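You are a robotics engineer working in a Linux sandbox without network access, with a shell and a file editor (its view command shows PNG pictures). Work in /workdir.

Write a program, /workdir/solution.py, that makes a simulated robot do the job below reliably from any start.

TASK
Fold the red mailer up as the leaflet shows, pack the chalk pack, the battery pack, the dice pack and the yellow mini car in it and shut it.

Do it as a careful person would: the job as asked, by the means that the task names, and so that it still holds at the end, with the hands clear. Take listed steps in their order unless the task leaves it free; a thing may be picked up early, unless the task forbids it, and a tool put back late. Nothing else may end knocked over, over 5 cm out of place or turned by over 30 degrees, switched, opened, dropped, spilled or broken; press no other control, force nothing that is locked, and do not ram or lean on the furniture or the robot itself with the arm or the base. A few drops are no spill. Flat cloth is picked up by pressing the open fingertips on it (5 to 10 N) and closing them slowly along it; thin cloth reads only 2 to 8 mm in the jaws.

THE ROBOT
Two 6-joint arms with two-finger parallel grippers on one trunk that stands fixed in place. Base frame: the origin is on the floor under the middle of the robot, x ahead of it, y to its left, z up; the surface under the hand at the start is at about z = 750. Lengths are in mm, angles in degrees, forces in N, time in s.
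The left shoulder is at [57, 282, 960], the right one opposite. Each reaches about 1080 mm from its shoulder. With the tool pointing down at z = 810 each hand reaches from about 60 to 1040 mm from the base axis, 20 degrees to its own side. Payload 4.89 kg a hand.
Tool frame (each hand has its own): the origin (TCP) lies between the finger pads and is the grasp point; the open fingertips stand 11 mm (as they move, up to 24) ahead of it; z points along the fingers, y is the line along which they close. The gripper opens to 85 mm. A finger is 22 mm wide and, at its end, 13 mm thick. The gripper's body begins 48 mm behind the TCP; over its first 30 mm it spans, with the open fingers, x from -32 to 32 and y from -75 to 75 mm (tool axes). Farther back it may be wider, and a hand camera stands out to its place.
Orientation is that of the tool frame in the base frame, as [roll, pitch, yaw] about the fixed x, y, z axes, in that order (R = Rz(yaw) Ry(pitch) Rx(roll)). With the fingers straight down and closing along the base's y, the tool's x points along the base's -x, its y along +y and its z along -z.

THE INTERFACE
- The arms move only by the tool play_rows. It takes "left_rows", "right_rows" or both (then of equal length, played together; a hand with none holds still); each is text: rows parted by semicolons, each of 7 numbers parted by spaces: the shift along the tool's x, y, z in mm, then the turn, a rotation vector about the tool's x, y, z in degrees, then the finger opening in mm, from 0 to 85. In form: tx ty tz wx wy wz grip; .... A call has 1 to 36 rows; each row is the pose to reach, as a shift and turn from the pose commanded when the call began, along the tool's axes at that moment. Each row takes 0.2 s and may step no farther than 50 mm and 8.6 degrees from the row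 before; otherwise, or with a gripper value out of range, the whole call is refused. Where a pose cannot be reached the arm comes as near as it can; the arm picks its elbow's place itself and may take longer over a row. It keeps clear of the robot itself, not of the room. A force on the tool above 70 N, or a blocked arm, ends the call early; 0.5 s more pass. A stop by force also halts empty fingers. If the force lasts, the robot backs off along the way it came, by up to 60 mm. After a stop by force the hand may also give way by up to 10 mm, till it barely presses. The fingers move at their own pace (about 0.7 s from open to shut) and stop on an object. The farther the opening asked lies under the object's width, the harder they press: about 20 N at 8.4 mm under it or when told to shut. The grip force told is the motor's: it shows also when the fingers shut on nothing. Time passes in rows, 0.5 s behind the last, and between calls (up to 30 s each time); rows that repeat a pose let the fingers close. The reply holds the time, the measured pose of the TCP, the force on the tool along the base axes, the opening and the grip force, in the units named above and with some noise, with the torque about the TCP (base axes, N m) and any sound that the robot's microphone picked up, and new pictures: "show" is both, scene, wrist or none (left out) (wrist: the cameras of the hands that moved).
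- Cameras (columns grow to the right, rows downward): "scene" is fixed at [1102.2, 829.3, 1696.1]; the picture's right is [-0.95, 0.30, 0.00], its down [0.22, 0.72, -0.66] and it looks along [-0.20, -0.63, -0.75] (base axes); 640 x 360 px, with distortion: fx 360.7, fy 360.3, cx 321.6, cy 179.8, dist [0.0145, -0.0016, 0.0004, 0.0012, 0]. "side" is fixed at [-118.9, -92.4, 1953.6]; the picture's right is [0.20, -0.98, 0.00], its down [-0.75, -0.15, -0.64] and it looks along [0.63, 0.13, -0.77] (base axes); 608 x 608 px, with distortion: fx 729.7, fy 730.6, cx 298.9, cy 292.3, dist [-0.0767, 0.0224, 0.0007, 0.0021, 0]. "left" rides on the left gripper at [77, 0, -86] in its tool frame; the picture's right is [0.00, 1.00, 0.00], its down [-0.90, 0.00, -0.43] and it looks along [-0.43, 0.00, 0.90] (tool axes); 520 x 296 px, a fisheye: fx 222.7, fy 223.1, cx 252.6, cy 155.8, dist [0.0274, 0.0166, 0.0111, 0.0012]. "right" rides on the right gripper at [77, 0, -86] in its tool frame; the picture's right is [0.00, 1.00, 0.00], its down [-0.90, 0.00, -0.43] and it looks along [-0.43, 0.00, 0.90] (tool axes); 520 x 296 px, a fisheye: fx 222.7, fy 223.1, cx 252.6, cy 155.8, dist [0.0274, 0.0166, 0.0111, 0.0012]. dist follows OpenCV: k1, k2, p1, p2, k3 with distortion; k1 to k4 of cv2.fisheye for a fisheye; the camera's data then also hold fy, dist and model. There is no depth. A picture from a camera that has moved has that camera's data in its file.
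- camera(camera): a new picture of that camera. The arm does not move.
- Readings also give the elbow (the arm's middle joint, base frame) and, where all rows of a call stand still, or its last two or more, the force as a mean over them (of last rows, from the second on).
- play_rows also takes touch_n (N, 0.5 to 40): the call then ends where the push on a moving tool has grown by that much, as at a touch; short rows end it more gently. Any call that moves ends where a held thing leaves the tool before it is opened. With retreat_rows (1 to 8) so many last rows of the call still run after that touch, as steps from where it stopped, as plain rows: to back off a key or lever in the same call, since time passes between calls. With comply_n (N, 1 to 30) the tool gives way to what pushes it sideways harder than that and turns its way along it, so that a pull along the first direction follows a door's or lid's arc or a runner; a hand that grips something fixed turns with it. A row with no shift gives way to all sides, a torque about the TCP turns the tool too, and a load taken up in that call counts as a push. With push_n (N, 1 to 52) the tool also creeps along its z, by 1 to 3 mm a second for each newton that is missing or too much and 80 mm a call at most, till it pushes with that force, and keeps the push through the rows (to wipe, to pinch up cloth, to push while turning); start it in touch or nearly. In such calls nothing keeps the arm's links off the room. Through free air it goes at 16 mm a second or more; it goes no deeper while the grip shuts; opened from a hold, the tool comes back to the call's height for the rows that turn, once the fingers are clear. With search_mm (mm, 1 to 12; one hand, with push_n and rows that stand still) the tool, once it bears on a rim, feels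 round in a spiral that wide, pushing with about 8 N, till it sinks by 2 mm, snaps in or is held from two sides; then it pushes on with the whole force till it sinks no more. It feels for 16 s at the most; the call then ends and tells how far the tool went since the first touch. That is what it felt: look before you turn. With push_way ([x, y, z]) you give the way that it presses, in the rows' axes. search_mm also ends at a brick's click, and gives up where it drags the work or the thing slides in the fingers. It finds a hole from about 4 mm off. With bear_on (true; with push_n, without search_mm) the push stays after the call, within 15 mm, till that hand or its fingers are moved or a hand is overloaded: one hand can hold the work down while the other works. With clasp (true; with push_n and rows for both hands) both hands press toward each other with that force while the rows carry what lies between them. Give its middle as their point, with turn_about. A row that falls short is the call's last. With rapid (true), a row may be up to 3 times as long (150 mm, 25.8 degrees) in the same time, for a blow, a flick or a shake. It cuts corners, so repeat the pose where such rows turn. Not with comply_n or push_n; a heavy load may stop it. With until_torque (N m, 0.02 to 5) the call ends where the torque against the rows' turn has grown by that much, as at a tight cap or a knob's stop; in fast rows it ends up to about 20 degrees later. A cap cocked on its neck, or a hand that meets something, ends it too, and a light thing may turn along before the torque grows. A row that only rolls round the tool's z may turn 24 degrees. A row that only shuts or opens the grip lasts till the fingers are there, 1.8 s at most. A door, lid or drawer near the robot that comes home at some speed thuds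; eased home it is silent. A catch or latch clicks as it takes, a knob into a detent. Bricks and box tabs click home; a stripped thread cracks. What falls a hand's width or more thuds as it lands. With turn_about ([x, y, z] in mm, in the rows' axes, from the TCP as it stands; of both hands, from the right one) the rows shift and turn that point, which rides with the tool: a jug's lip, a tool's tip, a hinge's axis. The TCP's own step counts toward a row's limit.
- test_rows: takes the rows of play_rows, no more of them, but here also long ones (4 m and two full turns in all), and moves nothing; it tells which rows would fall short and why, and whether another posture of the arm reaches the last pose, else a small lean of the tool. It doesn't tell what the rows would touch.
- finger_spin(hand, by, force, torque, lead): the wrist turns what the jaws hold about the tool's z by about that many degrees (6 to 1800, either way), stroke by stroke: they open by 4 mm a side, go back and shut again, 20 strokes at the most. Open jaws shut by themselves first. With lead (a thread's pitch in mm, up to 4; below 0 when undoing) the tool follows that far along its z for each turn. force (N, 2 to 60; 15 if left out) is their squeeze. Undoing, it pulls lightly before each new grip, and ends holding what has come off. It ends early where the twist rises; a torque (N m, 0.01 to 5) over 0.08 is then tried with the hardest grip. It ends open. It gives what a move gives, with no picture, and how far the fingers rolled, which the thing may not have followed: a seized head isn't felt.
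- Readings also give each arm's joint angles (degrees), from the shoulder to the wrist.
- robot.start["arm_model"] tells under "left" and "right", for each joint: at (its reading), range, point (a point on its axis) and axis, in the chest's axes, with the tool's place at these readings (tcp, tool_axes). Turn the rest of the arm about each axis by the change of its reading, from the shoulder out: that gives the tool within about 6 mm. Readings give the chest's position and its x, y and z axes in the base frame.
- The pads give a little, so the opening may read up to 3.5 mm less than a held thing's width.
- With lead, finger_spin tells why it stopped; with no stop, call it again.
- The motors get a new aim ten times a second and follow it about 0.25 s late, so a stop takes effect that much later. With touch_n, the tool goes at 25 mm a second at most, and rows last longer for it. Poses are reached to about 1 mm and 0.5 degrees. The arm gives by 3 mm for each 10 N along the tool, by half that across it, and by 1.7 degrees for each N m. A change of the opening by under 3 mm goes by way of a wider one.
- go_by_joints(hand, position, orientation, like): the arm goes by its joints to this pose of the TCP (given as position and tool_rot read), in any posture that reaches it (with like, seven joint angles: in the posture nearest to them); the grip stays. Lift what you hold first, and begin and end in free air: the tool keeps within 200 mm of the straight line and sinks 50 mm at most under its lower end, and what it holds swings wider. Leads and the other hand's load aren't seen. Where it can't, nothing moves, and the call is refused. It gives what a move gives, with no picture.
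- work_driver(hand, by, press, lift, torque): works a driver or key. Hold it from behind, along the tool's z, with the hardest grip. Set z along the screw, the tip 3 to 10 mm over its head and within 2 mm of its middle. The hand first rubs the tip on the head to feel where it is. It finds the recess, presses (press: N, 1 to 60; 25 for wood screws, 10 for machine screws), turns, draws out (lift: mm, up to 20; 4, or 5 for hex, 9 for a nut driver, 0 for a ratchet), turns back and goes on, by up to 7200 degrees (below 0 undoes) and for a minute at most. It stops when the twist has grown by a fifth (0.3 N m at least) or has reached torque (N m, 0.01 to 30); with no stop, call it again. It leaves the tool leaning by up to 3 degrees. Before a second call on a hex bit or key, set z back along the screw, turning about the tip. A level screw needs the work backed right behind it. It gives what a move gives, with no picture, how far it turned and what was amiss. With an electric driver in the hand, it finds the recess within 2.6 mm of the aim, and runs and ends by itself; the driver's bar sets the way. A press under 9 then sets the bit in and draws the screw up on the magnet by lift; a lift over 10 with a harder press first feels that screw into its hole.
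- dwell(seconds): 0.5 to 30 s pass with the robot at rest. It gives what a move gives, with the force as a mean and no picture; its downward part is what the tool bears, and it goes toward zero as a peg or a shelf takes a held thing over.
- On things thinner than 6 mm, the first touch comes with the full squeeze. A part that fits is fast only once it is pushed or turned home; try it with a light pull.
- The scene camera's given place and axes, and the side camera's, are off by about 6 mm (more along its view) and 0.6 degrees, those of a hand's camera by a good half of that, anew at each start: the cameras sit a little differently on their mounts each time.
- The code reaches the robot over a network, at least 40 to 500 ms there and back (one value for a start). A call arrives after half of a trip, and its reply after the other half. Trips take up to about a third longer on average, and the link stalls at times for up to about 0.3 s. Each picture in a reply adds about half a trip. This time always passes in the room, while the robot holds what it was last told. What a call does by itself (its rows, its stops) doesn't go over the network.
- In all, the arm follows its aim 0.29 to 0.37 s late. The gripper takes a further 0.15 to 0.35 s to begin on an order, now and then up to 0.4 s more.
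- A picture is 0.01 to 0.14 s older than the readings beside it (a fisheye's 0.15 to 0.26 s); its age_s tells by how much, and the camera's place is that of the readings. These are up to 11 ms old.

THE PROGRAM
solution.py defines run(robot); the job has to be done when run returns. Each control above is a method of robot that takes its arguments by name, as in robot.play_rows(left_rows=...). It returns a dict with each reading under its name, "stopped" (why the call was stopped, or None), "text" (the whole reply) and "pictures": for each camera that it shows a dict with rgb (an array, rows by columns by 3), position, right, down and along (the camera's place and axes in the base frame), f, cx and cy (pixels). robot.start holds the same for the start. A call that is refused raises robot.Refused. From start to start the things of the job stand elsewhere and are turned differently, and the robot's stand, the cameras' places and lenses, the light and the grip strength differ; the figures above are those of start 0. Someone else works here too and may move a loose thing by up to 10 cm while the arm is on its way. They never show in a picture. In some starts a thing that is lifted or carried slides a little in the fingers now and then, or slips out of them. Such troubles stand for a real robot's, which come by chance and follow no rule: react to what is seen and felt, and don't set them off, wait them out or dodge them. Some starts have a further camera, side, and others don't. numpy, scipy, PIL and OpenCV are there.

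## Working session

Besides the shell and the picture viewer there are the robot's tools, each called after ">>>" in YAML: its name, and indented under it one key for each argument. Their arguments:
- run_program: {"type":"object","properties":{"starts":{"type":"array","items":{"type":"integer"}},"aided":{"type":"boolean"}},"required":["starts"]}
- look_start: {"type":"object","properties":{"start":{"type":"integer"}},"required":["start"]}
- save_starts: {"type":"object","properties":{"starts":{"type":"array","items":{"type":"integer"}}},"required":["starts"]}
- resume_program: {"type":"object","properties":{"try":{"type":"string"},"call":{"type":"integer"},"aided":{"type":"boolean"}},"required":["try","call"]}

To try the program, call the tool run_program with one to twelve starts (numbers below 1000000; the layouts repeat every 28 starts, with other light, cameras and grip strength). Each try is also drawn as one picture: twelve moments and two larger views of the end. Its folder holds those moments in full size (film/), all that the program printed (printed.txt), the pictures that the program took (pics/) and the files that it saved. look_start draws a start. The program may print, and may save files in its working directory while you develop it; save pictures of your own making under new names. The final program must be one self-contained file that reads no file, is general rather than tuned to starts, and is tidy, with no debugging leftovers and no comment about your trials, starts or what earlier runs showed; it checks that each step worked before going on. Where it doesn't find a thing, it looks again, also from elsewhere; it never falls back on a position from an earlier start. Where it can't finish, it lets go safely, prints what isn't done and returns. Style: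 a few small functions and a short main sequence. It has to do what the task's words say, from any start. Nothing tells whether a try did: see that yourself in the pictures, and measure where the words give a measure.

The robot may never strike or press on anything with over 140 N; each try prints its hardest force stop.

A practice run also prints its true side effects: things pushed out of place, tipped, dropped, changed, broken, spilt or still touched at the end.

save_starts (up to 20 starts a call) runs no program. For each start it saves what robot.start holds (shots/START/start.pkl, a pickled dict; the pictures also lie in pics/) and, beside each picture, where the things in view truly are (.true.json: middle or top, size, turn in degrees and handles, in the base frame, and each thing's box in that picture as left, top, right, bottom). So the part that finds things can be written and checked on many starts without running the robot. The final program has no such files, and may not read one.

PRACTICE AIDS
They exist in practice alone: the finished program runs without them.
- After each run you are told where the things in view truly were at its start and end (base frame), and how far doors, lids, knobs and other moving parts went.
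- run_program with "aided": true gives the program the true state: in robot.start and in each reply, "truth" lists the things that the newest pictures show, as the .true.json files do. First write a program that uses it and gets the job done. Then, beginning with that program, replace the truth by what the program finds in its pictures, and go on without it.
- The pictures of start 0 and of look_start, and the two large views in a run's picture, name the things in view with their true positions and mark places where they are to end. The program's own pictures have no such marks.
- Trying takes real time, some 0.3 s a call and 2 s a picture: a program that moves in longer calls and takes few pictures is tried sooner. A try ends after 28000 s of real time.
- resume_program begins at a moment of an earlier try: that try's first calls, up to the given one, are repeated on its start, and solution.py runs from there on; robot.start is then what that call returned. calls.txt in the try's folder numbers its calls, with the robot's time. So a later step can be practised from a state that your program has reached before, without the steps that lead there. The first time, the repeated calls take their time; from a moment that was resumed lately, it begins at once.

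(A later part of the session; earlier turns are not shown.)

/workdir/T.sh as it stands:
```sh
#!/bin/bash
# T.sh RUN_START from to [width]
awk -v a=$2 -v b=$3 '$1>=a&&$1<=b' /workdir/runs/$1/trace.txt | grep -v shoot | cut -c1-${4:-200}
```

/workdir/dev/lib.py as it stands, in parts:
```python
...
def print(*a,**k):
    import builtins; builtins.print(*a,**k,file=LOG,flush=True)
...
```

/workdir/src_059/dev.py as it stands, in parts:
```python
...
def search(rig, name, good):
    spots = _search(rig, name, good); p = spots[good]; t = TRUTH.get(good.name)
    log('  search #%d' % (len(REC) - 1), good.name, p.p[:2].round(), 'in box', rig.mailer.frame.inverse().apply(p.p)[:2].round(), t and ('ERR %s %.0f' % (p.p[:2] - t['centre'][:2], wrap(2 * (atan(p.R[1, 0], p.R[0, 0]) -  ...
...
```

```bash
cd /workdir; grep -h -A8 "ROLL THE LEFT" runs/059_start68/log.txt | head -22 | cut -c1-200; ./T.sh 059_start68 296 319 120; echo; grep -h "roll_side #.*ow=" runs/05[589]*/log.txt | sed 's/.*s \([lr]ow=.*\)ERR.*TRUE/\1 TRUE/' | head -50; grep -h "roll_side:14\(78\|75\)" runs/059*/trace.txt | grep -o "\*[LR] \[[^]]*\] F\[[^]]*\]" | grep -v "22[0-9]\."
```

```text
ROLL THE LEFT SIDE WALL way 0 left c290 t769
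 attempt #35 c295 [390. 398. -92.] sh0.90 1s ERR [ 0.4 1. -0.2] TRUE 
 nip #36 c304 [390. 398. -92.] sh0.88 1s ERR [-0.2 1.4 -0.2] TRUE 
 scoop #37 c315 [390. 399. -92.] sh0.78 1s ERR [-0.9 0.8 -0.2] TRUE liw=8
 roll_side #38 c323 [390. 399. -92.] sh0.86 3s low=46 liw=11 ERR [-1.4 0.8 -0.5] TRUE low=46 liw=9
 roll_side #39 c328 [390. 399. -93.] sh0.79 1s ERR [-1.3 1.2 -0.6] TRUE 
 survey #40 c349 [390. 399. -92.] sh0.84 3s fw=89 low=36 lwt=74 liw=30 ERR [-0.1 0.8 -0.5] TRUE fw=90 low=41 lwt=35 liw=70
ROLL THE LEFT SIDE WALL way 4 left c349 t870
 attempt #41 c355 [390. 399. -93.] sh0.84 1s ERR [ 0.4 0.7 -0.6] TRUE lwt=35 liw=70
 roll_side #42 c365 [390. 399. -93.] sh0.82 1s ERR [ 0.2 1.5 -0.6] TRUE lwt=35 liw=69
 survey #43 c386 [390. 399. -92.] sh0.89 3s fw=90 low=51 lwt=25 liw=83 ERR [ 0.1 1.1 -0.4] TRUE fw=90 low=51 lwt=35 liw=71
ROLL THE LEFT SIDE WALL way 2 left c386 t953
 attempt #44 c392 [390. 399. -92.] sh0.90 1s ERR [ 0.1 1.1 -0.4] TRUE lwt=35 liw=71
 roll_side #45 c401 [390. 399. -92.] sh0.76 1s ERR [-0.8 0. -0.4] TRUE lwt=35 liw=71
 survey #46 c421 [390. 399. -92.] sh0.92 3s fw=89 low=51 lwt=26 liw=84 ERR [-0.8 -0.1 -0.3] TRUE fw=90 low=51 lwt=35 liw=72
MOVE c421 t1022
 move_mailer #47 c427 [390. 399. -92.] sh0.87 1s ERR [-0.9 -0. -0.3] TRUE lwt=35 liw=72
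  to [390.2 378.9 -92.3]
  veto left c432
  veto left c432
--
ROLL THE LEFT SIDE WALL way 0 left c440 t1093
296 783 attempt:1706 L [-53.1 -56.1 360.1] F[0.3 0. 0.1] g85.2 *R [54.7 -9.5 10.9] F[-1.4 0.3 0.3] g0.2 
297 784 attempt:1707 L [-53.2 -56.1 360.1] F[0.3 0.6 0.2] g85.2 *R [54.8 -9.5 11. ] F[ 0.5 -0.3 0.3] g0.2 
298 786 bear_down:524 L [-52.6 -56.7 360.6] F[ 0.7 -0.1 -0.1] g85.2 *R [54.6 -9.2 3.9] F[ 9.2 -5.9 41.5] g0.2 
299 788 bear_down:525 L [-52.7 -56.6 360.5] F[ 0.2 -0.5 0.4] g85.2 *R [54.5 -9.2 4. ] F[ 6.6 -1.5 39.8] g0.2 
300 792 nip:1358 *L [-190.5 -0.9 77.5] F[0.9 0.3 1.1] g85.2 R [54.4 -9.2 4. ] F[ 5.3 -1.1 38.6] g0.2 
305 797 nip:1361 *L [-192.1 -1.4 16.3] F[-0.5 0.1 -0.4] g85.2 R [54.6 -8.6 4. ] F[ 4.9 -2.9 39.4] g0.2 
306 798 nip:1362 *L [-189.9 0.6 5.2] F[ 0.2 -0.1 -0.3] g85.2 R [54.6 -8.6 4. ] F[ 5.3 -2. 39.4] g0.2 
307 800 nip:1363 *L [-190.9 0.8 1.5] F[ 0.7 -2.5 4.1] g85.3 R [54.6 -8.6 4. ] F[ 4.9 -1. 39.1] g0.2 
308 802 nip:1364 *L [-182.5 1. 1.3] F[-3. 1.5 1.4] g85.4 R [54.5 -8.5 4. ] F[ 5.3 -0.9 39. ] g0.2 
309 804 nip:1367 *L [-182.2 1.1 1.1] F[-17.2 1.2 1.6] g85.8 R [54.6 -8.5 4. ] F[ 5.1 -1.4 40.1] g0.2 
310 806 nip:1371 *L [-169.4 1. 37.8] F[-7.3 1.8 4.4] g85.8 R [54.6 -8.5 4. ] F[ 4.9 -1.7 38.9] g0.2 
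311 808 nip:1373 *L [-198.5 -2.6 54.6] F[ 0.7 0.1 -0.7] g85.1 R [54.6 -8.5 4. ] F[ 4.5 -0.6 38.3] g0.2 
316 812 scoop:1388 *L [-193.2 -0.7 21. ] F[ 0. -0.3 -0.7] g85.1 R [55. -8.7 4. ] F[ 5.4 -1.1 39.5] g0.2 
317 818 scoop:1389 *L [-33.8 0.1 129.2] F[-2. 1.3 0.4] g85.1 R [54.9 -8.8 4. ] F[ 4.3 -0.8 39.2] g0.2 
318 821 scoop:1390 *L [-189.3 0.7 100.8] F[ 0.1 -0.7 0.3] g85.1 R [54.8 -8.7 4. ] F[ 5. -1.6 38.5] g0.2 
319 822 scoop:1391 *L [-207.9 1. 138. ] F[-0.5 -0.1 0.8] g85.1 R [54.8 -8.7 4. ] F[ 4.3 -0.2 39.6] g0.2 

low=44 liw=17  TRUE low=46 liw=9
row=46 riw=12  TRUE row=46 riw=9
low=46 liw=11  TRUE l=-32 low=46 liw=9
row=46 riw=13  TRUE l=-32 row=46 riw=8
low=46 liw=10  TRUE low=46 liw=9
row=46 riw=11  TRUE row=46 riw=8
low=46 liw=11  TRUE low=46 liw=9
row=46 riw=12  TRUE riw=9
low=46 liw=12  TRUE fw=87 low=46 liw=9
row=46 riw=11  TRUE fw=87 riw=10
low=46 liw=11  TRUE rbe=95 low=46 liw=9
row=43 riw=15  TRUE rbe=95 row=46 riw=9
low=46 liw=13  TRUE low=47 liw=9
row=47 riw=10  TRUE row=46 riw=8
low=46 liw=10  TRUE low=46 liw=9
row=45 riw=11  TRUE row=46 riw=8
low=46 liw=14  TRUE low=46 liw=9
row=45 riw=13  TRUE row=46 riw=9
low=45 liw=11  TRUE low=46 liw=8
row=46 riw=11  TRUE riw=8
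low=46 liw=11  TRUE low=46 liw=9
row=48 riw=12  TRUE riw=9 lwt=85
low=46 liw=11  TRUE low=46 liw=9
*L [-92.9 -0.7 56.6] F[-1. 0.7 3.9]
*R [92.9 0.1 56.9] F[-0. -0.2 3.5]
*L [-230.4 -1. 88.5] F[-0. 0.2 0. ]
*L [-92.4 -0. 55.6] F[-1.8 -0.1 3.1]
*R [231.1 -0.3 86.6] F[-0.4 0.7 -1.1]
*R [93. 1. 56.7] F[1.7 0.3 3.1]
*L [-230.6 0.5 87.6] F[-0.6 -0.9 -0.3]
*L [-93. -0.9 57. ] F[-0.8 -1.2 3.4]
*R [230.1 0.1 88. ] F[-0.1 0.2 -0.2]
*R [91.9 -0.3 55. ] F[1.8 0.5 2.9]
*L [-92.5 -0.7 56. ] F[-1.5 0.2 3.3]
*R [91.5 -0.8 55.5] F[0.9 2.2 2.8]
*L [-92. 0.5 57. ] F[1. 1.3 4. ]
*R [92.7 0.6 57.4] F[1.9 1.7 3.2]
*L [-92.2 0.3 56.5] F[-3.5 1.4 3. ]
```

```bash
cd /workdir; cat > /tmp/r.py <<'E'
import glob,re
for f in sorted(glob.glob('runs/05[1-9]*/trace.txt')):
    L=[l for l in open(f) if ' roll_side:' in l]
    for i,l in enumerate(L):
        m=re.search(r'\*([LR]) \[([^]]*)\] F\[([^]]*)\] g([\d.]+)',l)
        if not m: continue
        p=[float(x) for x in m.group(2).split()]
        if 35.2>float(m.group(4))>5 and float(m.group(4))<15 and abs(p[2])<20 and i>1 and 'g3' in L[i-1].split('*')[-1][:60]:
            out=[]
            for k in (-1,0,1,3,7):
                if i+k>=len(L): continue
                m=re.search(r'\*([LR]) \[([^]]*)\] F\[([^]]*)\] g([\d.]+)',L[i+k])
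                if m:
                    p=m.group(2).split(); F=m.group(3).split(); out.append('(%s %s F%s %s g%s)'%(p[0],p[2],F[0],F[2],m.group(4)))
            cl=[k for k in range(-1,10) if i+k<len(L) and 'click' in L[i+k]]
            print(f[5:-10],l.split()[0],*out,cl)
E
python /tmp/r.py | cut -c1-190; grep -ho "wall top turns from[^;]*" runs/05[89]*/printed.txt | head
```

```text
051_start28 290 (-88. 4.9 F1.7 0.1 g35.2) (-99.7 9.2 F2.8 -2. g9.1) (-100.6 7.1 F-0.3 0. g22.4) (-99.6 77.1 F0.1 -0.7 g0.0) (-115.2 115.2 F0. -0.2 g0.0) [5]
051_start28 345 (88.1 5.5 F-0.6 1.5 g36.2) (99.7 8. F-4.5 -6.1 g9.3) (100.4 8.1 F0.5 -0.1 g22.5) (100.2 77.2 F-0.7 -0.5 g0.0) (114.3 115.2 F0.3 -0.1 g0.0) [5]
051_start29 328 (-88.5 5. F1.1 0.2 g35.5) (-99. 9.4 F5.9 -4.9 g9.2) (-100.4 8.2 F0.7 0.2 g22.5) (-99.8 77.6 F1.4 0.5 g0.0) (-114.9 114.6 F-0.3 0.4 g0.0) [5]
051_start29 384 (88.7 6.4 F-2. 0. g36.6) (100.3 9.9 F2.3 1. g9.0) (100. 8.7 F-0.4 -0.1 g22.4) (100.1 80. F-0.4 -0.6 g0.2) (115.2 115.4 F0.5 -0.6 g0.2) [5]
051_start31 312 (-87.9 4.9 F1.4 0.1 g35.7) (-99.9 7.6 F2. -5.3 g9.4) (-100.8 7.6 F-0.1 0.4 g22.0) (-98.6 76.2 F0.4 -0.1 g0.0) (-115.4 114.6 F-0.4 -0.9 g0.0) [5]
051_start31 367 (88. 4.5 F-0.8 1.1 g35.5) (99.7 6.9 F-0.1 -2.9 g9.2) (99.5 5.7 F-0.1 0.3 g22.1) (99. 76.4 F-0.7 -0.1 g0.1) (116.8 114.4 F0.6 1. g0.1) []
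051_start35 341 (-87.7 5.6 F0.4 1.1 g36.0) (-100.3 7.1 F-5.4 -5.7 g8.9) (-99. 8. F-0.7 0. g22.4) (-99.1 78.7 F0.3 0.1 g0.0) (-114.1 111.7 F0.4 0.2 g0.0) [5]
051_start35 415 (87.5 6. F-0.6 1.6 g35.9) (100. 8.8 F-2.9 -1.3 g9.8) (99.9 7.9 F-0.2 -0.4 g22.2) (100.9 78.2 F-0.1 -0.1 g0.0) (117.3 114.2 F-0. -0.6 g0.0) [5]
051_start36 338 (86.5 6.4 F-1.1 2.1 g35.6) (98.9 8.8 F2.3 -3.9 g9.2) (98.5 7.6 F-0.1 -0.5 g22.4) (98.7 77.7 F-0.2 -0.4 g0.0) (115.4 114.5 F0.6 0.8 g0.0) [5]
051_start51 312 (-87.7 6.5 F-0.2 1. g35.9) (-99.8 8.2 F-0.9 -6.5 g9.2) (-99.6 8.1 F0.1 -0.6 g22.1) (-100.3 78.2 F-0.2 -0.3 g0.0) (-114.8 115.2 F0.7 -0.7 g0.0) [5]
051_start51 367 (87.1 7. F-0.6 1.6 g35.6) (99.4 8.5 F-2. -1.5 g9.0) (100. 7.8 F1. -0.5 g22.4) (99.1 77.8 F1. 0.8 g0.0) (114.3 115.1 F0.3 -0.2 g0.0) [5]
052_start32 351 (-87.4 5.7 F-2.3 3.8 g36.7) (-100.2 6. F-3.6 -6.4 g9.2) (-100.2 5.5 F-3.9 14.1 g9.2) (-100. 5.4 F-0.1 0.3 g22.2) (-98.1 61. F1.2 24.3 g0.4) [7]
052_start32 410 (86.8 6.5 F-2.3 1.2 g35.6) (98.7 8.8 F-0.9 -4.7 g9.0) (98.7 8.7 F1. 11.9 g9.0) (100.1 4.6 F0.3 0.2 g22.3) (99.2 66.5 F0.4 0.6 g0.1) [8]
052_start53 288 (-88.4 5.2 F0.2 -0.3 g35.5) (-100.2 6.7 F-1.6 1.7 g9.2) (-137.5 102.4 F-0.5 0.3 g50.0) (-91.9 56. F0.1 0. g35.2) [4]
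052_start53 317 (-88.1 7.6 F-3.4 3.3 g35.3) (-101.4 8.5 F-4.4 0.3 g9.1) (-101.4 8.5 F-2.5 13.9 g9.1) (-99.3 5.1 F0.6 0.4 g22.0) (-99.4 66.9 F0.1 -0.2 g0.0) [-1]
052_start53 378 (87.2 7.1 F-1. 1.5 g35.7) (99.1 10.7 F-2.5 2.1 g9.1) (99. 10.7 F0.9 14.1 g9.1) (100.9 6.3 F-0.2 0. g21.8) (97.1 61. F2.7 24.9 g0.0) [7]
052_start56 294 (-86.9 6.7 F1.3 0.8 g35.6) (-99.4 8.2 F0.6 -4.7 g9.3) (-99.4 8.1 F-0.2 14.3 g9.3) (-100.1 4. F-0.1 0.3 g22.1) (-98.8 65.9 F-0.2 0.1 g0.2) [8]
052_start56 354 (86.7 7.6 F-0.9 2.4 g35.5) (99.5 9.6 F1. -2.8 g9.3) (99.4 9.6 F4.4 13.3 g9.3) (99.6 4.4 F-0.2 0.2 g22.3) (97.8 61. F0.2 24.7 g0.0) [7]
052_start59 316 (-88. 5.2 F-2.7 0.4 g35.7) (-100.6 5.6 F-3.8 -5.7 g9.0) (-100.5 5.4 F-2.8 13.3 g9.0) (-99.5 5.7 F-0.5 0.2 g22.4) (-98. 60.8 F3.6 25.2 g0.1) [7]
052_start59 376 (87.6 6.1 F-1.5 0.5 g36.3) (99.1 9.8 F-5.2 -2.1 g9.2) (99.2 9.6 F-2.6 12.4 g9.2) (100.8 3.4 F-0. -0.2 g22.4) (98.7 65.7 F-0.8 0.1 g0.0) [8]
052_start79 332 (-88. 6.9 F0.5 0.4 g36.2) (-100. 8. F-2.6 -3.5 g9.1) (-100. 7.9 F-2.9 14. g9.1) (-99.1 5.4 F0.2 0.2 g21.8) (-98.9 66. F0.5 -0.1 g0.1) [8]
052_start79 397 (89.2 6.2 F-0.7 0.6 g35.5) (99.5 9.3 F-10.9 -4. g9.4) (99.5 9.3 F-4.3 15. g9.4) (100.8 5.2 F-0.1 -0.4 g21.8) (100.1 66.5 F1. -0.9 g0.1) [8]
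054_start10 284 (-87.9 6.7 F0.8 1.3 g35.8) (-99.8 7.7 F0.8 -6.8 g9.4) (-99.9 7.1 F1.5 15.5 g9.4) (-99.3 4.4 F-0.9 0.3 g22.6) (-98.9 67. F-0.9 -0.2 g0.0) [8]
054_start10 345 (88. 7.3 F-2. 1.4 g35.7) (99.7 9.3 F-2.7 -4.3 g9.0) (99.6 9.2 F2.9 14.5 g9.0) (101.3 6. F0.2 -0.3 g22.7) (99.8 65.8 F-0.2 0.3 g0.1) [8]
054_start15 300 (-87.6 4.3 F0.9 -0.6 g35.5) (-99.8 6.9 F3.3 -5. g9.2) (-100. 6.9 F6.3 14. g9.2) (-99.2 6.4 F0.2 -0.5 g22.0) (-99.7 61.4 F5.4 26.2 g0.1) [7]
054_start15 360 (87.7 6.9 F-1.9 1.3 g35.6) (99.2 8.9 F-6.1 -4.7 g9.1) (99.2 6.5 F2.6 15.6 g9.1) (102.2 5.8 F-0.6 -0.4 g21.8) (97.6 61.1 F3.1 24.6 g0.0) [1]
054_start41 312 (-87.5 6. F0.9 1.2 g36.2) (-99.9 8.1 F2.4 -6.6 g9.0) (-99.9 7.9 F2.7 14.4 g9.0) (-100.2 4. F0. -0.7 g22.6) (-99. 65.6 F-0.3 -0.1 g0.0) [8]
054_start41 372 (86.7 6.9 F0.1 2.6 g36.0) (99.7 8.5 F-0.7 -4.4 g9.0) (99.6 6.8 F1.5 15.2 g9.0) (100.7 3.9 F-0.3 0.4 g22.5) (98.8 66.3 F-0.4 0.7 g0.0) [1]
054_start6 302 (-87.4 7.1 F1. 0.8 g35.4) (-99.2 9.6 F2.5 -2.3 g8.9) (-99.2 9.5 F2.7 12.3 g8.9) (-99. 5.1 F0.4 0.2 g21.8) (-98.3 61.1 F3.8 25.6 g0.3) [7]
054_start6 366 (88. 4.1 F0.1 1.6 g35.7) (99.9 7.1 F-2.5 -3.9 g9.2) (99.9 7.1 F2.6 13.2 g9.2) (100.8 6. F0.3 -0.2 g22.0) (99.4 66.2 F-0.1 -0.4 g0.1) [8]
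054_start79 315 (-87.7 5.7 F1.2 -0.1 g35.6) (-100.2 9.1 F4.5 -2.7 g9.1) (-100.2 9. F4.5 14.6 g9.1) (-101. 3.5 F0.3 0.2 g22.6) (-99.2 66.8 F0. -0.7 g0.0) [8]
054_start79 377 (86.3 6.9 F-0.7 1.8 g35.3) (98.8 9.4 F0.6 -3.8 g9.2) (98.7 9.3 F6.4 12.7 g9.2) (100.3 5. F-0.2 0.3 g21.8) (99.2 66.7 F-0.1 0.3 g0.1) [8]
054_start9 281 (-86.8 6.5 F0.3 1.7 g35.7) (-100.1 7.2 F-2.4 -6.2 g9.3) (-100.2 6.4 F-0.1 13.5 g9.3) (-99.5 5.1 F-0.4 0. g22.4) (-98.4 60.9 F3.6 25.4 g0.0) [7]
054_start9 340 (87.5 6.4 F-0.7 0.7 g35.6) (99.2 7.9 F-4.2 -2.7 g9.3) (99.1 7.8 F1.4 11.7 g9.3) (101.2 2.8 F0.2 0.6 g22.5) (99.4 65.9 F-0.4 -0.8 g0.1) [8]
055_start18 308 (-88.3 5.1 F1.8 -0.2 g35.6) (-99.5 8.7 F6.8 -2. g9.1) (-99.6 8.6 F10.1 16. g9.1) (-100.2 5.7 F0. -0.4 g21.8) (-98.9 61.1 F4.6 23.8 g0.0) [7]
055_start18 368 (88.3 5. F-0.5 0.5 g35.5) (100. 8.3 F-2.2 -1.2 g8.9) (99.9 8.3 F3.3 15. g8.9) (100.2 5.3 F0.6 -0.9 g22.3) (97.5 60.9 F2.4 24. g0.0) [7]
055_start21 377 (-88. 6.3 F-0.4 1.2 g36.6) (-101.3 6.6 F-1.8 -1.8 g9.5) (-101.3 6.5 F-0. 11.2 g9.5) (-98.7 5.2 F-0. 0. g22.5) (-99.2 65.5 F-0.4 0.9 g0.0) [8]
055_start21 438 (87.7 5.4 F-0.9 1.5 g35.4) (99.9 9.3 F1. -2.3 g9.2) (99.9 9.2 F6.4 13.5 g9.2) (100.3 5.2 F-0. -0.1 g22.6) (99.4 65.6 F0.5 -0.2 g0.2) [8]
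055_start27 277 (-87.8 4.5 F-0.8 1.6 g35.7) (-99.9 5.7 F-1. -7.8 g9.2) (-100.2 3.7 F2.2 16.3 g9.2) (-99.3 5.3 F-0.5 -0.8 g22.2) (-98.3 61. F3.7 24.6 g0.0) [7]
055_start27 352 (88.5 6.7 F-1.5 1. g36.5) (99. 7.9 F-1.2 -4.9 g9.4) (99.1 7.8 F5.2 15.6 g9.4) (100.9 3.5 F-0.2 0.8 g22.0) (97.8 65.8 F0.4 0.4 g0.2) [8]
058_start14 510 (-87.9 7.3 F0.9 1.9 g35.0) (-100.2 9.9 F-0.1 0. g9.3) (-100.3 9.8 F0.9 13. g9.3) (-98.9 7.1 F0.3 0.4 g22.4) (-98.6 61. F6.3 26. g0.1) [7]
058_start14 571 (87.7 7. F-0.7 0.7 g35.6) (99.1 8.6 F-7.7 -5. g9.4) (99. 8.6 F1.7 13.4 g9.4) (102. 5.4 F0.8 -0.4 g22.0) (98. 61.2 F0.9 24.1 g0.2) [7]
058_start39 390 (-87.1 7. F-0.1 1.7 g35.9) (-99.4 8.3 F-2.9 -2.3 g9.4) (-99.6 7.2 F-4.9 14.8 g9.4) (-100.2 6.7 F0.1 -0.1 g22.3) (-97.9 60.9 F1.6 23.8 g0.0) [2]
058_start39 449 (87.2 7.4 F-1.6 0.7 g35.6) (100.1 9.5 F-0.5 -5. g9.4) (100. 9.4 F2.3 14. g9.4) (100.3 3.3 F-0.6 -0.1 g22.3) (99.8 66.1 F-0.5 0.6 g0.0) [8]
058_start58 343 (-87.7 5. F1.6 1.2 g35.4) (-99.4 8.8 F3.3 -2.3 g9.3) (-99.4 8.8 F0.7 15.6 g9.3) (-100.3 5.7 F0. -0.2 g21.9) (-98.7 61. F-0.2 25.7 g0.0) [7]
058_start58 422 (87.8 4.6 F-1.6 0.4 g36.0) (98.3 7.9 F-6.2 -2.1 g9.2) (98.3 7.9 F-1.1 14.1 g9.2) (102.2 3.7 F-0.9 0.4 g22.2) (98.7 66.7 F-0.1 0.1 g0.0) [8]
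059_start16 311 (-87.5 6.6 F1.5 0.4 g35.2) (-99.7 8.7 F2.4 -2.9 g9.1) (-99.8 8.6 F5.8 13.7 g9.1) (-99.4 5.1 F-0.4 0.6 g22.2) (-97.7 60.7 F4.7 25.4 g0.2) [7]
059_start16 370 (87.9 6.6 F-1.3 0.3 g35.7) (99.6 9.1 F-4.4 -4.1 g9.1) (99.6 8.9 F1.6 14.7 g9.1) (100.7 5.7 F0.4 0.4 g22.6) (98.3 67.1 F0.5 -1.4 g0.0) [8]
059_start20 292 (-87.2 5.9 F1.4 0.2 g35.3) (-99.7 7.8 F-0.7 -5.3 g9.2) (-99.8 7.7 F1.3 12.1 g9.2) (-99.8 4.4 F0.4 0. g22.1) (-99.4 66.8 F-0.7 -0.7 g0.0) [8]
059_start20 352 (88. 6.3 F-1.2 0.7 g35.4) (100. 8.4 F-2.2 -4.5 g9.0) (99.9 5.4 F2.2 13.1 g9.0) (100.8 4.3 F-0.4 1. g22.5) (98.5 65.5 F-0.5 0.4 g0.0) [1]
059_start24 281 (-87.4 6.7 F1.7 0.3 g35.6) (-99.9 9. F2.5 -4.4 g9.2) (-99.9 9. F3.6 11.1 g9.2) (-99.8 3.9 F-0.2 -0.2 g22.1) (-98.2 60.9 F4.1 26.1 g0.0) [7]
059_start24 341 (88.1 4.6 F-0.9 0.9 g35.0) (99.7 6.8 F-0.7 -5.1 g9.0) (99.5 6.7 F4.4 13.8 g9.0) (100.9 4.5 F1.1 -0.3 g22.4) (97.9 61.2 F2.8 24.2 g0.1) [7]
059_start26 290 (-87.6 5.8 F-1.4 0.2 g34.8) (-99.3 8.3 F0. -5.8 g9.6) (-99.4 8.2 F1.7 13.5 g9.6) (-99.6 4.8 F0.1 0. g22.2) (-98.7 66.5 F-0.3 0.1 g0.2) [8]
059_start26 356 (87. 5.5 F-0.4 0. g36.6) (100.1 10. F2.4 1.4 g9.1) (100. 9.8 F5.9 14.6 g9.1) (100.7 5.6 F0.3 0.2 g22.4) (97.2 60.8 F1.7 24.1 g0.0) [7]
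059_start67 358 (-86.4 7.5 F0.8 1.6 g35.9) (-97.8 9.4 F6.2 -3.2 g9.2) (-97.9 9.3 F7.3 11.6 g9.2) (-100.8 6. F-0.3 0. g22.5) (-98.1 61.5 F-0. 24.4 g0.0) [7]
059_start67 417 (88. 5.9 F-1.1 0. g36.2) (100.1 9.2 F-0.7 -5.2 g9.7) (100.1 9.1 F0.5 13.7 g9.4) (100.5 3. F-0.2 0. g22.0) (98.6 65.9 F-0.2 -0.7 g0.0) [8]
059_start68 332 (-87.7 6.4 F0.5 1.7 g36.0) (-99.2 8.7 F4.9 0.8 g9.6) (-99.2 8.7 F4.4 13.8 g9.6) (-100.1 6.6 F0.6 -1. g22.6) (-100.6 58.6 F-1.9 23.1 g0.0) []
059_start68 368 (-88.7 5.4 F0.5 0.7 g35.3) (-100.1 6.8 F6.1 -1.5 g9.3) (-100.2 6.7 F9.3 16. g9.3) (-100. 9.1 F0.6 -0.1 g22.2) (-99.6 61. F2.3 24.8 g0.0) []
059_start68 404 (-88.5 7.1 F-0.8 0.9 g35.8) (-100.4 8.1 F2.6 -8.4 g9.4) (-100.2 6. F6.6 16.3 g9.4) (-99.3 7.4 F1.4 -0.4 g22.7) (-98.7 61.1 F3.5 24.2 g0.0) []
059_start68 458 (-90.1 4.6 F-1. 0.7 g36.0) (-100.4 5.7 F5.1 -1.1 g9.3) (-100.6 5.5 F7.7 14.7 g9.3) (-100.1 8.2 F0.9 -0.5 g22.6) (-98. 61.4 F3.1 24.5 g0.0) []
059_start68 493 (-88.5 7.1 F0. 2.2 g36.4) (-100.3 7.3 F1.3 -7.3 g9.2) (-100.4 6.9 F2.8 15.5 g9.2) (-100. 7.8 F1.2 -0.9 g22.7) (-99.4 61.2 F2.1 25.8 g0.0) []
059_start68 527 (-89.3 4.6 F0.2 1.8 g35.6) (-100.2 5.8 F1.7 -7.6 g9.2) (-100.3 5.5 F5. 14.3 g9.2) (-99.7 7. F0.3 -0.1 g22.5) (-99.7 61.3 F3.1 22.7 g0.0) []
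059_start68 580 (-89.5 2.9 F-0.5 1.9 g35.0) (-100.7 4.3 F6.5 -4.3 g9.4) (-100.8 3.8 F7.4 13.4 g9.4) (-98.9 6.9 F2.3 -4.8 g22.8) (-99.6 61.2 F1. 23.9 g0.0) []
059_start68 618 (-87.6 6.7 F-2.3 3.7 g36.0) (-100.3 8. F-2.4 -8.5 g9.5) (-100.6 6.2 F0.6 16.2 g9.5) (-99.2 6.8 F0.9 -0.4 g22.3) (-98.8 61.1 F4. 24.2 g0.0) []
059_start68 654 (-88.1 5.2 F-0.4 0.1 g35.6) (-100.2 5.7 F3.3 -2.9 g9.1) (-100.4 5.5 F4.5 16. g9.1) (-99. 8.1 F1.9 -0.7 g22.3) (-97.3 61.4 F3.6 23.4 g0.0) []
059_start68 707 (-89.5 6.3 F0.9 0.5 g35.5) (-100.2 8.8 F4.8 -0.3 g8.9) (-100.4 8.7 F8.1 13. g8.9) (-100.2 7.1 F0.9 -0.5 g22.6) (-99.9 61.2 F1.6 23.9 g0.2) []
```

```bash
cd /workdir; python - <<'E'
import pickle,glob,cv2,numpy as np,os
L=pickle.load(open('runs/059_start68/looks.pkl','rb'))
fs=sorted(glob.glob('runs/059_start68/pics/*.png'),key=lambda f:(int(os.path.basename(f).split('_')[0])))
fs=[f for f in fs if not os.path.basename(f).startswith('000')]
k=0; idx=[]
for l in L: idx.append(fs[k:k+len(l['cameras'])]); k+=len(l['cameras'])
T=[]
for i in (34,39,40,43):
    for f in idx[i][1:]:
        im=cv2.imread(f); T.append(cv2.resize(im[20:280,110:410],None,fx=1.6,fy=1.6,interpolation=cv2.INTER_CUBIC))
cv2.imwrite('pics/s.png',np.vstack([np.hstack(T[:4]),np.hstack(T[4:])]))
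for i in (34,39,40,43):
    t=L[i]['truth']; print({k[11:]:v.get('now') for k,v in t.items() if 'left' in k or 'wall' in k})
print(t['red mailer'],t['red mailer left inner wall'],t['red mailer left wall top'],t['red mailer left front ear'])
L=pickle.load(open('runs/059_start20/looks.pkl','rb')); t=L[-1]['truth']
print(t['red mailer'],t['red mailer left inner wall'],t['red mailer left wall top'],t['red mailer left front ear'])
E
```

```text
{'front wall': 90.6, 'back wall': 81.6, 'left outer wall': 0.4, 'left front ear': 86.8, 'left back ear': 86.1, 'left wall top': -0.1, 'right outer wall': 0.3, 'left inner wall': -0.1, 'left lid wing': 1.1, 'right wall top': 0.0, 'right inner wall': -0.0}
{'front wall': 90.4, 'back wall': 81.6, 'left outer wall': 46.0, 'left front ear': 86.7, 'left back ear': 86.1, 'left wall top': 1.4, 'right outer wall': 0.3, 'left inner wall': 9.0, 'left lid wing': 1.1, 'right wall top': 0.0, 'right inner wall': -0.0}
{'front wall': 90.4, 'back wall': 83.5, 'left outer wall': 40.8, 'left front ear': 86.9, 'left back ear': 85.8, 'left wall top': 35.0, 'right outer wall': 0.2, 'left inner wall': 69.5, 'left lid wing': 1.0, 'right wall top': 0.0, 'right inner wall': -0.0}
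{'front wall': 90.4, 'back wall': 86.4, 'left outer wall': 50.6, 'left front ear': 86.9, 'left back ear': 86.3, 'left wall top': 35.1, 'right outer wall': 0.5, 'left inner wall': 71.2, 'left lid wing': 1.0, 'right wall top': -0.0, 'right inner wall': -0.1}
{'name': 'red mailer', 'centre': [390.0, 398.0, 751.0], 'size': [206.0, 113.0, 3.0], 'yaw': -92.0, 'tilt': 0, 'foot_top_z': [750.0, 753.0]} {'name': 'red mailer left inner wall', 'centre': [394.0, 513.0, 815.0], 'handles': [[394.0, 493.0, 824.0]], 'moves': 'turns', 'axis': [1.0, -0.04, 0.0], 'pivot': [395.0, 540.0, 804.0], 'now': 71.2, 'shut_open': [90.0, 0.0]} {'name': 'red mailer left wall top', 'centre': [395.0, 539.0, 801.0], 'moves': 'turns', 'axis': [1.0, -0.04, 0.0], 'pivot': [395.0, 539.0, 797.0], 'now': 35.1, 'shut_open': [90.0, 0.0]} {'name': 'red mailer left front ear', 'centre': [363.0, 501.0, 780.0], 'handles': [[382.0, 501.0, 775.0]], 'moves': 'turns', 'axis': [-0.01, 0.0, -1.0], 'pivot': [338.0, 500.0, 782.0], 'now': 86.9, 'shut_open': [90.0, 0.0]}
{'name': 'red mailer', 'centre': [623.0, -57.0, 751.0], 'size': [206.0, 113.0, 3.0], 'yaw': -100.0, 'tilt': 0, 'foot_top_z': [750.0, 753.0]} {'name': 'red mailer left inner wall', 'centre': [639.0, 38.0, 781.0], 'handles': [[639.0, 38.0, 760.0]], 'moves': 'turns', 'axis': [0.99, -0.17, 0.0], 'pivot': [639.0, 39.0, 810.0], 'now': 85.5, 'shut_open': [90.0, 0.0]} {'name': 'red mailer left wall top', 'centre': [640.0, 42.0, 810.0], 'moves': 'turns', 'axis': [0.99, -0.17, 0.0], 'pivot': [641.0, 45.0, 810.0], 'now': 93.8, 'shut_open': [90.0, 0.0]} {'name': 'red mailer left front ear', 'centre': [608.0, 47.0, 780.0], 'handles': [[628.0, 44.0, 776.0]], 'moves': 'turns', 'axis': [0.02, 0.0, -1.0], 'pivot': [584.0, 51.0, 782.0], 'now': 89.5, 'shut_open': [90.0, 0.0]}
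```

View /workdir/pics/s.png

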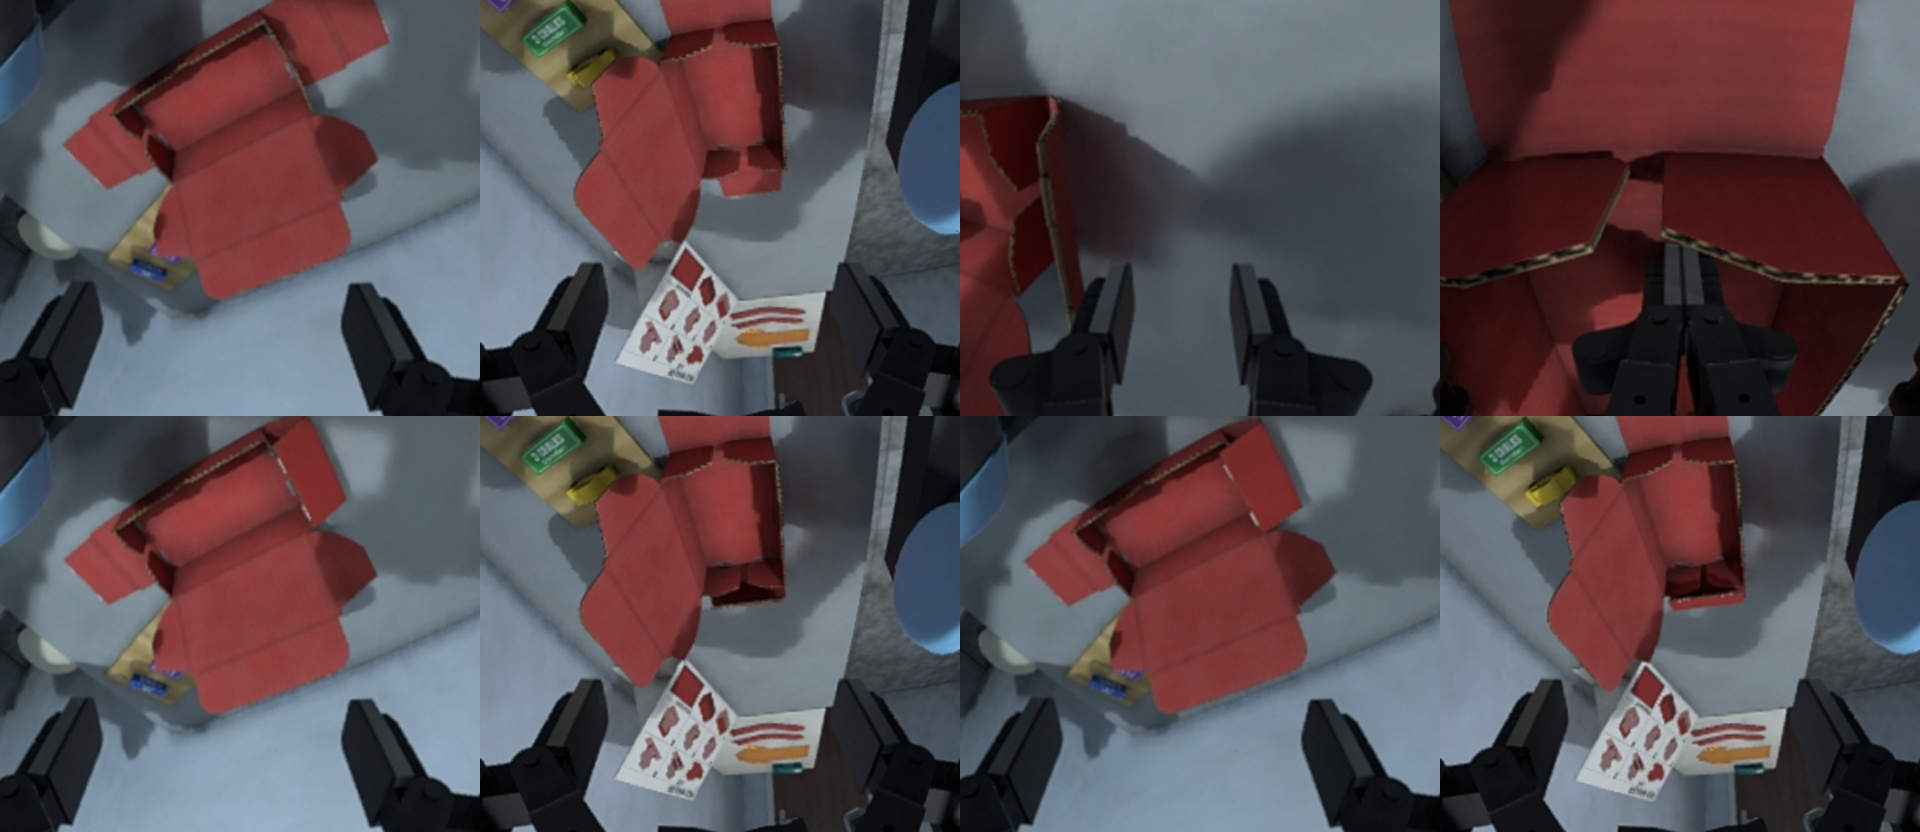

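```bash
cd /workdir; ./T.sh 059_start67 724 740 230; echo; grep -h "shut_lid" runs/059_start20/trace.txt | cut -c1-200;  python - <<'E'
import pickle,glob,cv2,numpy as np,os
def pics(run):
    L=pickle.load(open(f'runs/{run}/looks.pkl','rb'))
    fs=sorted(glob.glob(f'runs/{run}/pics/*.png'),key=lambda f:(int(os.path.basename(f).split('_')[0])))
    fs=[f for f in fs if not os.path.basename(f).startswith('000')]
    k=0; idx=[]
    for l in L: idx.append(fs[k:k+len(l['cameras'])]); k+=len(l['cameras'])
    return L,idx
T=[]
L,idx=pics('059_start67')
for f in idx[-1][1:]: T.append(cv2.resize(cv2.imread(f)[20:220,150:370],None,fx=2.4,fy=2.4,interpolation=cv2.INTER_CUBIC))
L,idx=pics('059_start26')
for i in (77,78): T.append(cv2.resize(cv2.imread(idx[i][0])[70:270,150:370],None,fx=2.4,fy=2.4,interpolation=cv2.INTER_CUBIC))
print(L[78]['truth']['battery pack'],L[78]['truth']['yellow mini car'])
cv2.imwrite('pics/s.png',np.vstack([np.hstack(T[:2]),np.hstack(T[2:])]))
E
./T.sh 059_start26 540 557 260; ./T.sh 059_start26 600 607 260
```

```text
724 1814 shut_lid:1665 *L [ 40.5 82.8 138.9] F[ 0.7 -0.7 1.5] g85.0 R [113.5 -4.5 42. ] F[-1.1 -3.9 39.5] g46.3 
725 1822 shut_lid:1667 *L [ 38.6 -63.1 114.1] F[-0.2 0.9 2.7] g85.0 R [113.4 -4.5 41.9] F[ 0.5 -2.8 39.5] g45.5 
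726 1825 shut_lid:1668 *L [ 39.1 -43.5 114.1] F[-0.2 -0.1 1.6] g46.4 R [113.4 -4.5 41.9] F[-0.1 -1.9 39.3] g45.5 
727 1829 shut_lid:1673 *L [ 39.3 -19.2 92.9] F[ 0.3 -4.5 3.9] g47.7 R [113.4 -4.4 42. ] F[-1.3 -2.2 38.6] g45.5 
728 1832 shut_lid:1674 *L [ 39.2 -27.9 76. ] F[2.9 1.4 2. ] g47.9 R [113.5 -4.4 41.9] F[-0. -0.8 38.4] g45.5 
729 1834 shut_lid:1676 *L [ 39.3 -41.9 85.7] F[-0.4 1.7 1.8] g71.1 R [113.5 -4.4 42. ] F[ 0.5 -1.9 39.1] g45.5 
730 1837 shut_lid:1677 *L [ 39.6 -44.4 68.2] F[-3.8 5.8 17.1] g76.2 R [113.9 -4.2 42.2] F[-0.9 -2.4 39.2] g46.0 
731 1839 shut_lid:1678 *L [ 39.6 -46. 66.9] F[-0.6 2.2 9.1] g73.0 R [113.9 -4.3 42.3] F[ 0.5 -2.5 38.5] g46.0 
732 1842 back_out:544 *L [ 39.7 -45.4 71.8] F[ 0.2 0.3 -0.6] g85.4 R [113.9 -4.2 42.3] F[-0.3 -2.7 39.5] g46.0 
733 1845 back_out:547 *L [ 39.5 -46.4 202.5] F[ 0.3 0.5 -0.4] g85.4 R [113.9 -4.2 42.3] F[ 0.2 -1.9 39.5] g46.0 
734 1846 attempt:1714 L [ 39.5 -46.4 202.4] F[-0.4 0.7 -0.4] g85.4 *R [112.5 -6.6 48.3] F[0.3 0.9 0.5] g35.9 
735 1848 attempt:1715 L [ 39.7 -46.3 202.3] F[ 0.8 -0.9 -0.3] g85.4 *R [137. -4.8 116. ] F[-0.6 0.3 0.3] g35.9 
736 1851 go_to_first:1070 *L [-92. -8.7 358. ] F[-0.1 0.7 0.2] g85.4 R [136.9 -4.9 116.5] F[ 0.6 -0.1 -0.9] g35.9 
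737 1853 go_to_first:1070 *L [-95.1 -11.9 360.5] F[-0.6 0.6 0.1] g85.4 R [136.9 -4.9 116.5] F[ 0.3 -0.4 -0.1] g35.9 
738 1857 go_to_first:1070 L [-95.2 -12.1 360.6] F[-0.9 0. 0.5] g85.4 *R [ 65.9 -135.3 326.2] F[-0. -0.3 0.5] g85.2 

628 1187 shut_lid:1662 L [-112.3 -4.9 44.4] F[ 1.1 -1. 38.7] g40.8 *R [-39.3 77.3 213.2] F[ 0.3 -0.7 0.1] g85.0 
633 1192 shut_lid:1665 L [-113.4 -4.8 44.4] F[ 1.2 -1.3 38.3] g40.8 *R [-40.7 71.7 143.9] F[-0.9 -0.7 0.4] g85.0 
634 1199 shut_lid:1667 L [-113.3 -4.8 44.3] F[ 0.7 -0.7 37.6] g40.8 *R [-40. -62.7 116.4] F[-0.6 2.1 1.9] g85.0 
635 1202 shut_lid:1668 L [-113.3 -4.8 44.3] F[ 1.2 -0.6 37.9] g40.8 *R [-40.7 -42.8 116.3] F[-0.5 -0.1 1.1] g46.3 
636 1207 shut_lid:1673 L [-113.4 -4.6 44. ] F[ 1.2 -4.6 39.6] g40.8 *R [-40.1 -19.1 95. ] F[ 0.2 -1.6 3. ] g47.1 
637 1209 shut_lid:1674 L [-113.4 -4.5 44. ] F[ 1.9 -3.6 40.4] g40.8 *R [-39.9 -27.8 78.3] F[0.5 0.8 2.3] g46.7 
638 1211 shut_lid:1676 L [-113.5 -4.5 44.1] F[ 0.6 -4.4 40.7] g41.2 *R [-39.8 -40.9 88.2] F[-0.5 3.7 2.2] g70.8 
639 1213 shut_lid:1677 L [-113.4 -4.5 44. ] F[ 1.4 -5.4 40.2] g40.8 *R [-39.8 -47.8 63.7] F[-0. 0.6 3.6] g70.6 
640 1215 shut_lid:1678 L [-113.4 -4.5 44. ] F[ 1.1 -3. 38.9] g40.8 *R [-39.8 -47.1 58.1] F[0.6 1. 9. ] g70.7 
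641 1226 shut_lid:1680 L [-113.5 -4.4 44.1] F[ 1.3 -2.9 39.4] g40.8 R [-39.9 -47.2 58.1] F[-0.1 0.7 8.3] g70.7 
642 1227 shut_lid:1681 L [-113.5 -4.4 44.1] F[ 0.7 -3.5 40.3] g40.8 *R [-39.4 -47.6 68.6] F[-0.2 1.1 0.1] g70.6 
643 1229 shut_lid:1682 L [-113.5 -4.3 44.1] F[ 1.3 -2.2 40.1] g40.8 *R [-39.2 -46.6 158.6] F[-0.3 -0.7 -0.2] g70.0 
{'name': 'battery pack', 'centre': [626.0, -85.0, 774.0], 'size': [54.0, 31.0, 17.0], 'yaw': -169.0, 'tilt': 14, 'foot_top_z': [759.0, 789.0]} {'name': 'yellow mini car', 'centre': [674.0, -106.0, 769.0], 'size': [68.0, 29.0, 21.0], 'yaw': 127.0, 'tilt': 0, 'foot_top_z': [759.0, 780.0]}
541 1084 hover:1570 L [-153. -61.4 326.1] F[ 0.4 0.1 -0.4] g84.9 *R [ 241.7 -229.5 45.6] F[ 0.5 -0.2 0.4] g50.9 
542 1085 hover:1570 L [-153. -61.2 326. ] F[-1. -0.8 0. ] g84.9 *R [ 247.1 -227.2 43.5] F[-0.5 0. -1. ] g50.9 
545 1087 take:1595 L [-152.9 -61.2 325.9] F[-0.4 -0. -0.1] g84.9 *R [ 245.9 -228. 45.4] F[-0.3 0.1 0.3] g50.9 
546 1090 take:1596 L [-152.9 -61.2 325.8] F[ 0.6 0.6 -0.6] g84.9 *R [ 248.6 -229.2 9. ] F[-0.2 -1.3 0.4] g50.9 
547 1093 take:1600 L [-152.9 -61.2 325.9] F[ 0.7 -0.2 0.1] g84.9 *R [ 245.4 -228.1 14.3] F[ 0.4 -0.4 0.4] g30.5 
548 1094 attempt:1751 L [-152.7 -61.1 325.8] F[-0.4 0.8 0.3] g84.9 *R [ 245.7 -230. 108.1] F[-0.2 0.8 -1.2] g30.5 
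549 1098 put_in:1623 L [-154.1 -60.7 325.8] F[-1. 0.2 -0.8] g84.9 *R [102.9 -66.7 109.2] F[-0.5 0. 0.3] g0.0 stopped in row 13 (right hand): the held thing left the tool; the commanded pose is now the measured one
550 1099 put_in:1623 L [-153.2 -61.4 325.7] F[-0.2 0.2 -0.1] g84.9 *R [ 4.3 5.1 110.3] F[-0.5 0.8 0.5] g0.0 
551 1100 put_in:1623 L [-152.9 -61.3 325.6] F[ 0.4 -0.5 0.5] g84.9 *R [ 0.1 2.3 111.1] F[ 0.1 -0.5 0.8] g0.0 
556 1105 back_out:547 L [-153.1 -61.4 325.6] F[-0.2 -0.5 0.2] g84.9 *R [ -0.7 -0.4 219.4] F[-0.8 -0.3 -0.5] g0.0 
557 1108 go_to_first:1070 *L [-152.9 -60.3 324.7] F[-0.3 -0.4 -0.7] g84.9 R [ -0.7 -0.2 219.3] F[ 0.1 -0. -0.3] g0.0 
600 1164 hover:1570 L [-153. -59.7 326.1] F[-0.3 0.3 0.2] g84.7 *R [ 161.9 -125. 42.3] F[0.5 0.4 0.8] g51.5 
601 1165 hover:1570 L [-153. -59.4 326. ] F[-1.2 0.1 0.1] g84.7 *R [ 159.8 -127.3 45.1] F[-0. 0.1 0.3] g51.5 
604 1170 take:1595 L [-153.1 -59.4 326. ] F[0.1 0.4 0.2] g84.7 *R [ 159. -128.2 45.8] F[-0.5 -0.6 -1.2] g74.7 
605 1172 take:1596 L [-153. -59.5 326. ] F[ 0.1 0.2 -0.2] g84.7 *R [ 159.9 -127. 21.9] F[-0.1 0.4 1. ] g74.7 
606 1175 back_out:547 L [-153. -59.4 326. ] F[-0.1 1. -0.2] g84.7 *R [ 159.8 -129.9 180.1] F[ 0.5 -0.2 0.7] g74.7 
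607 1177 go_to_first:1070 *L [-152.1 -61.1 323.7] F[-0.1 0.4 -0.2] g84.7 R [ 159.8 -129.7 180. ] F[-0.1 -0.2 -0.1] g74.7 
```

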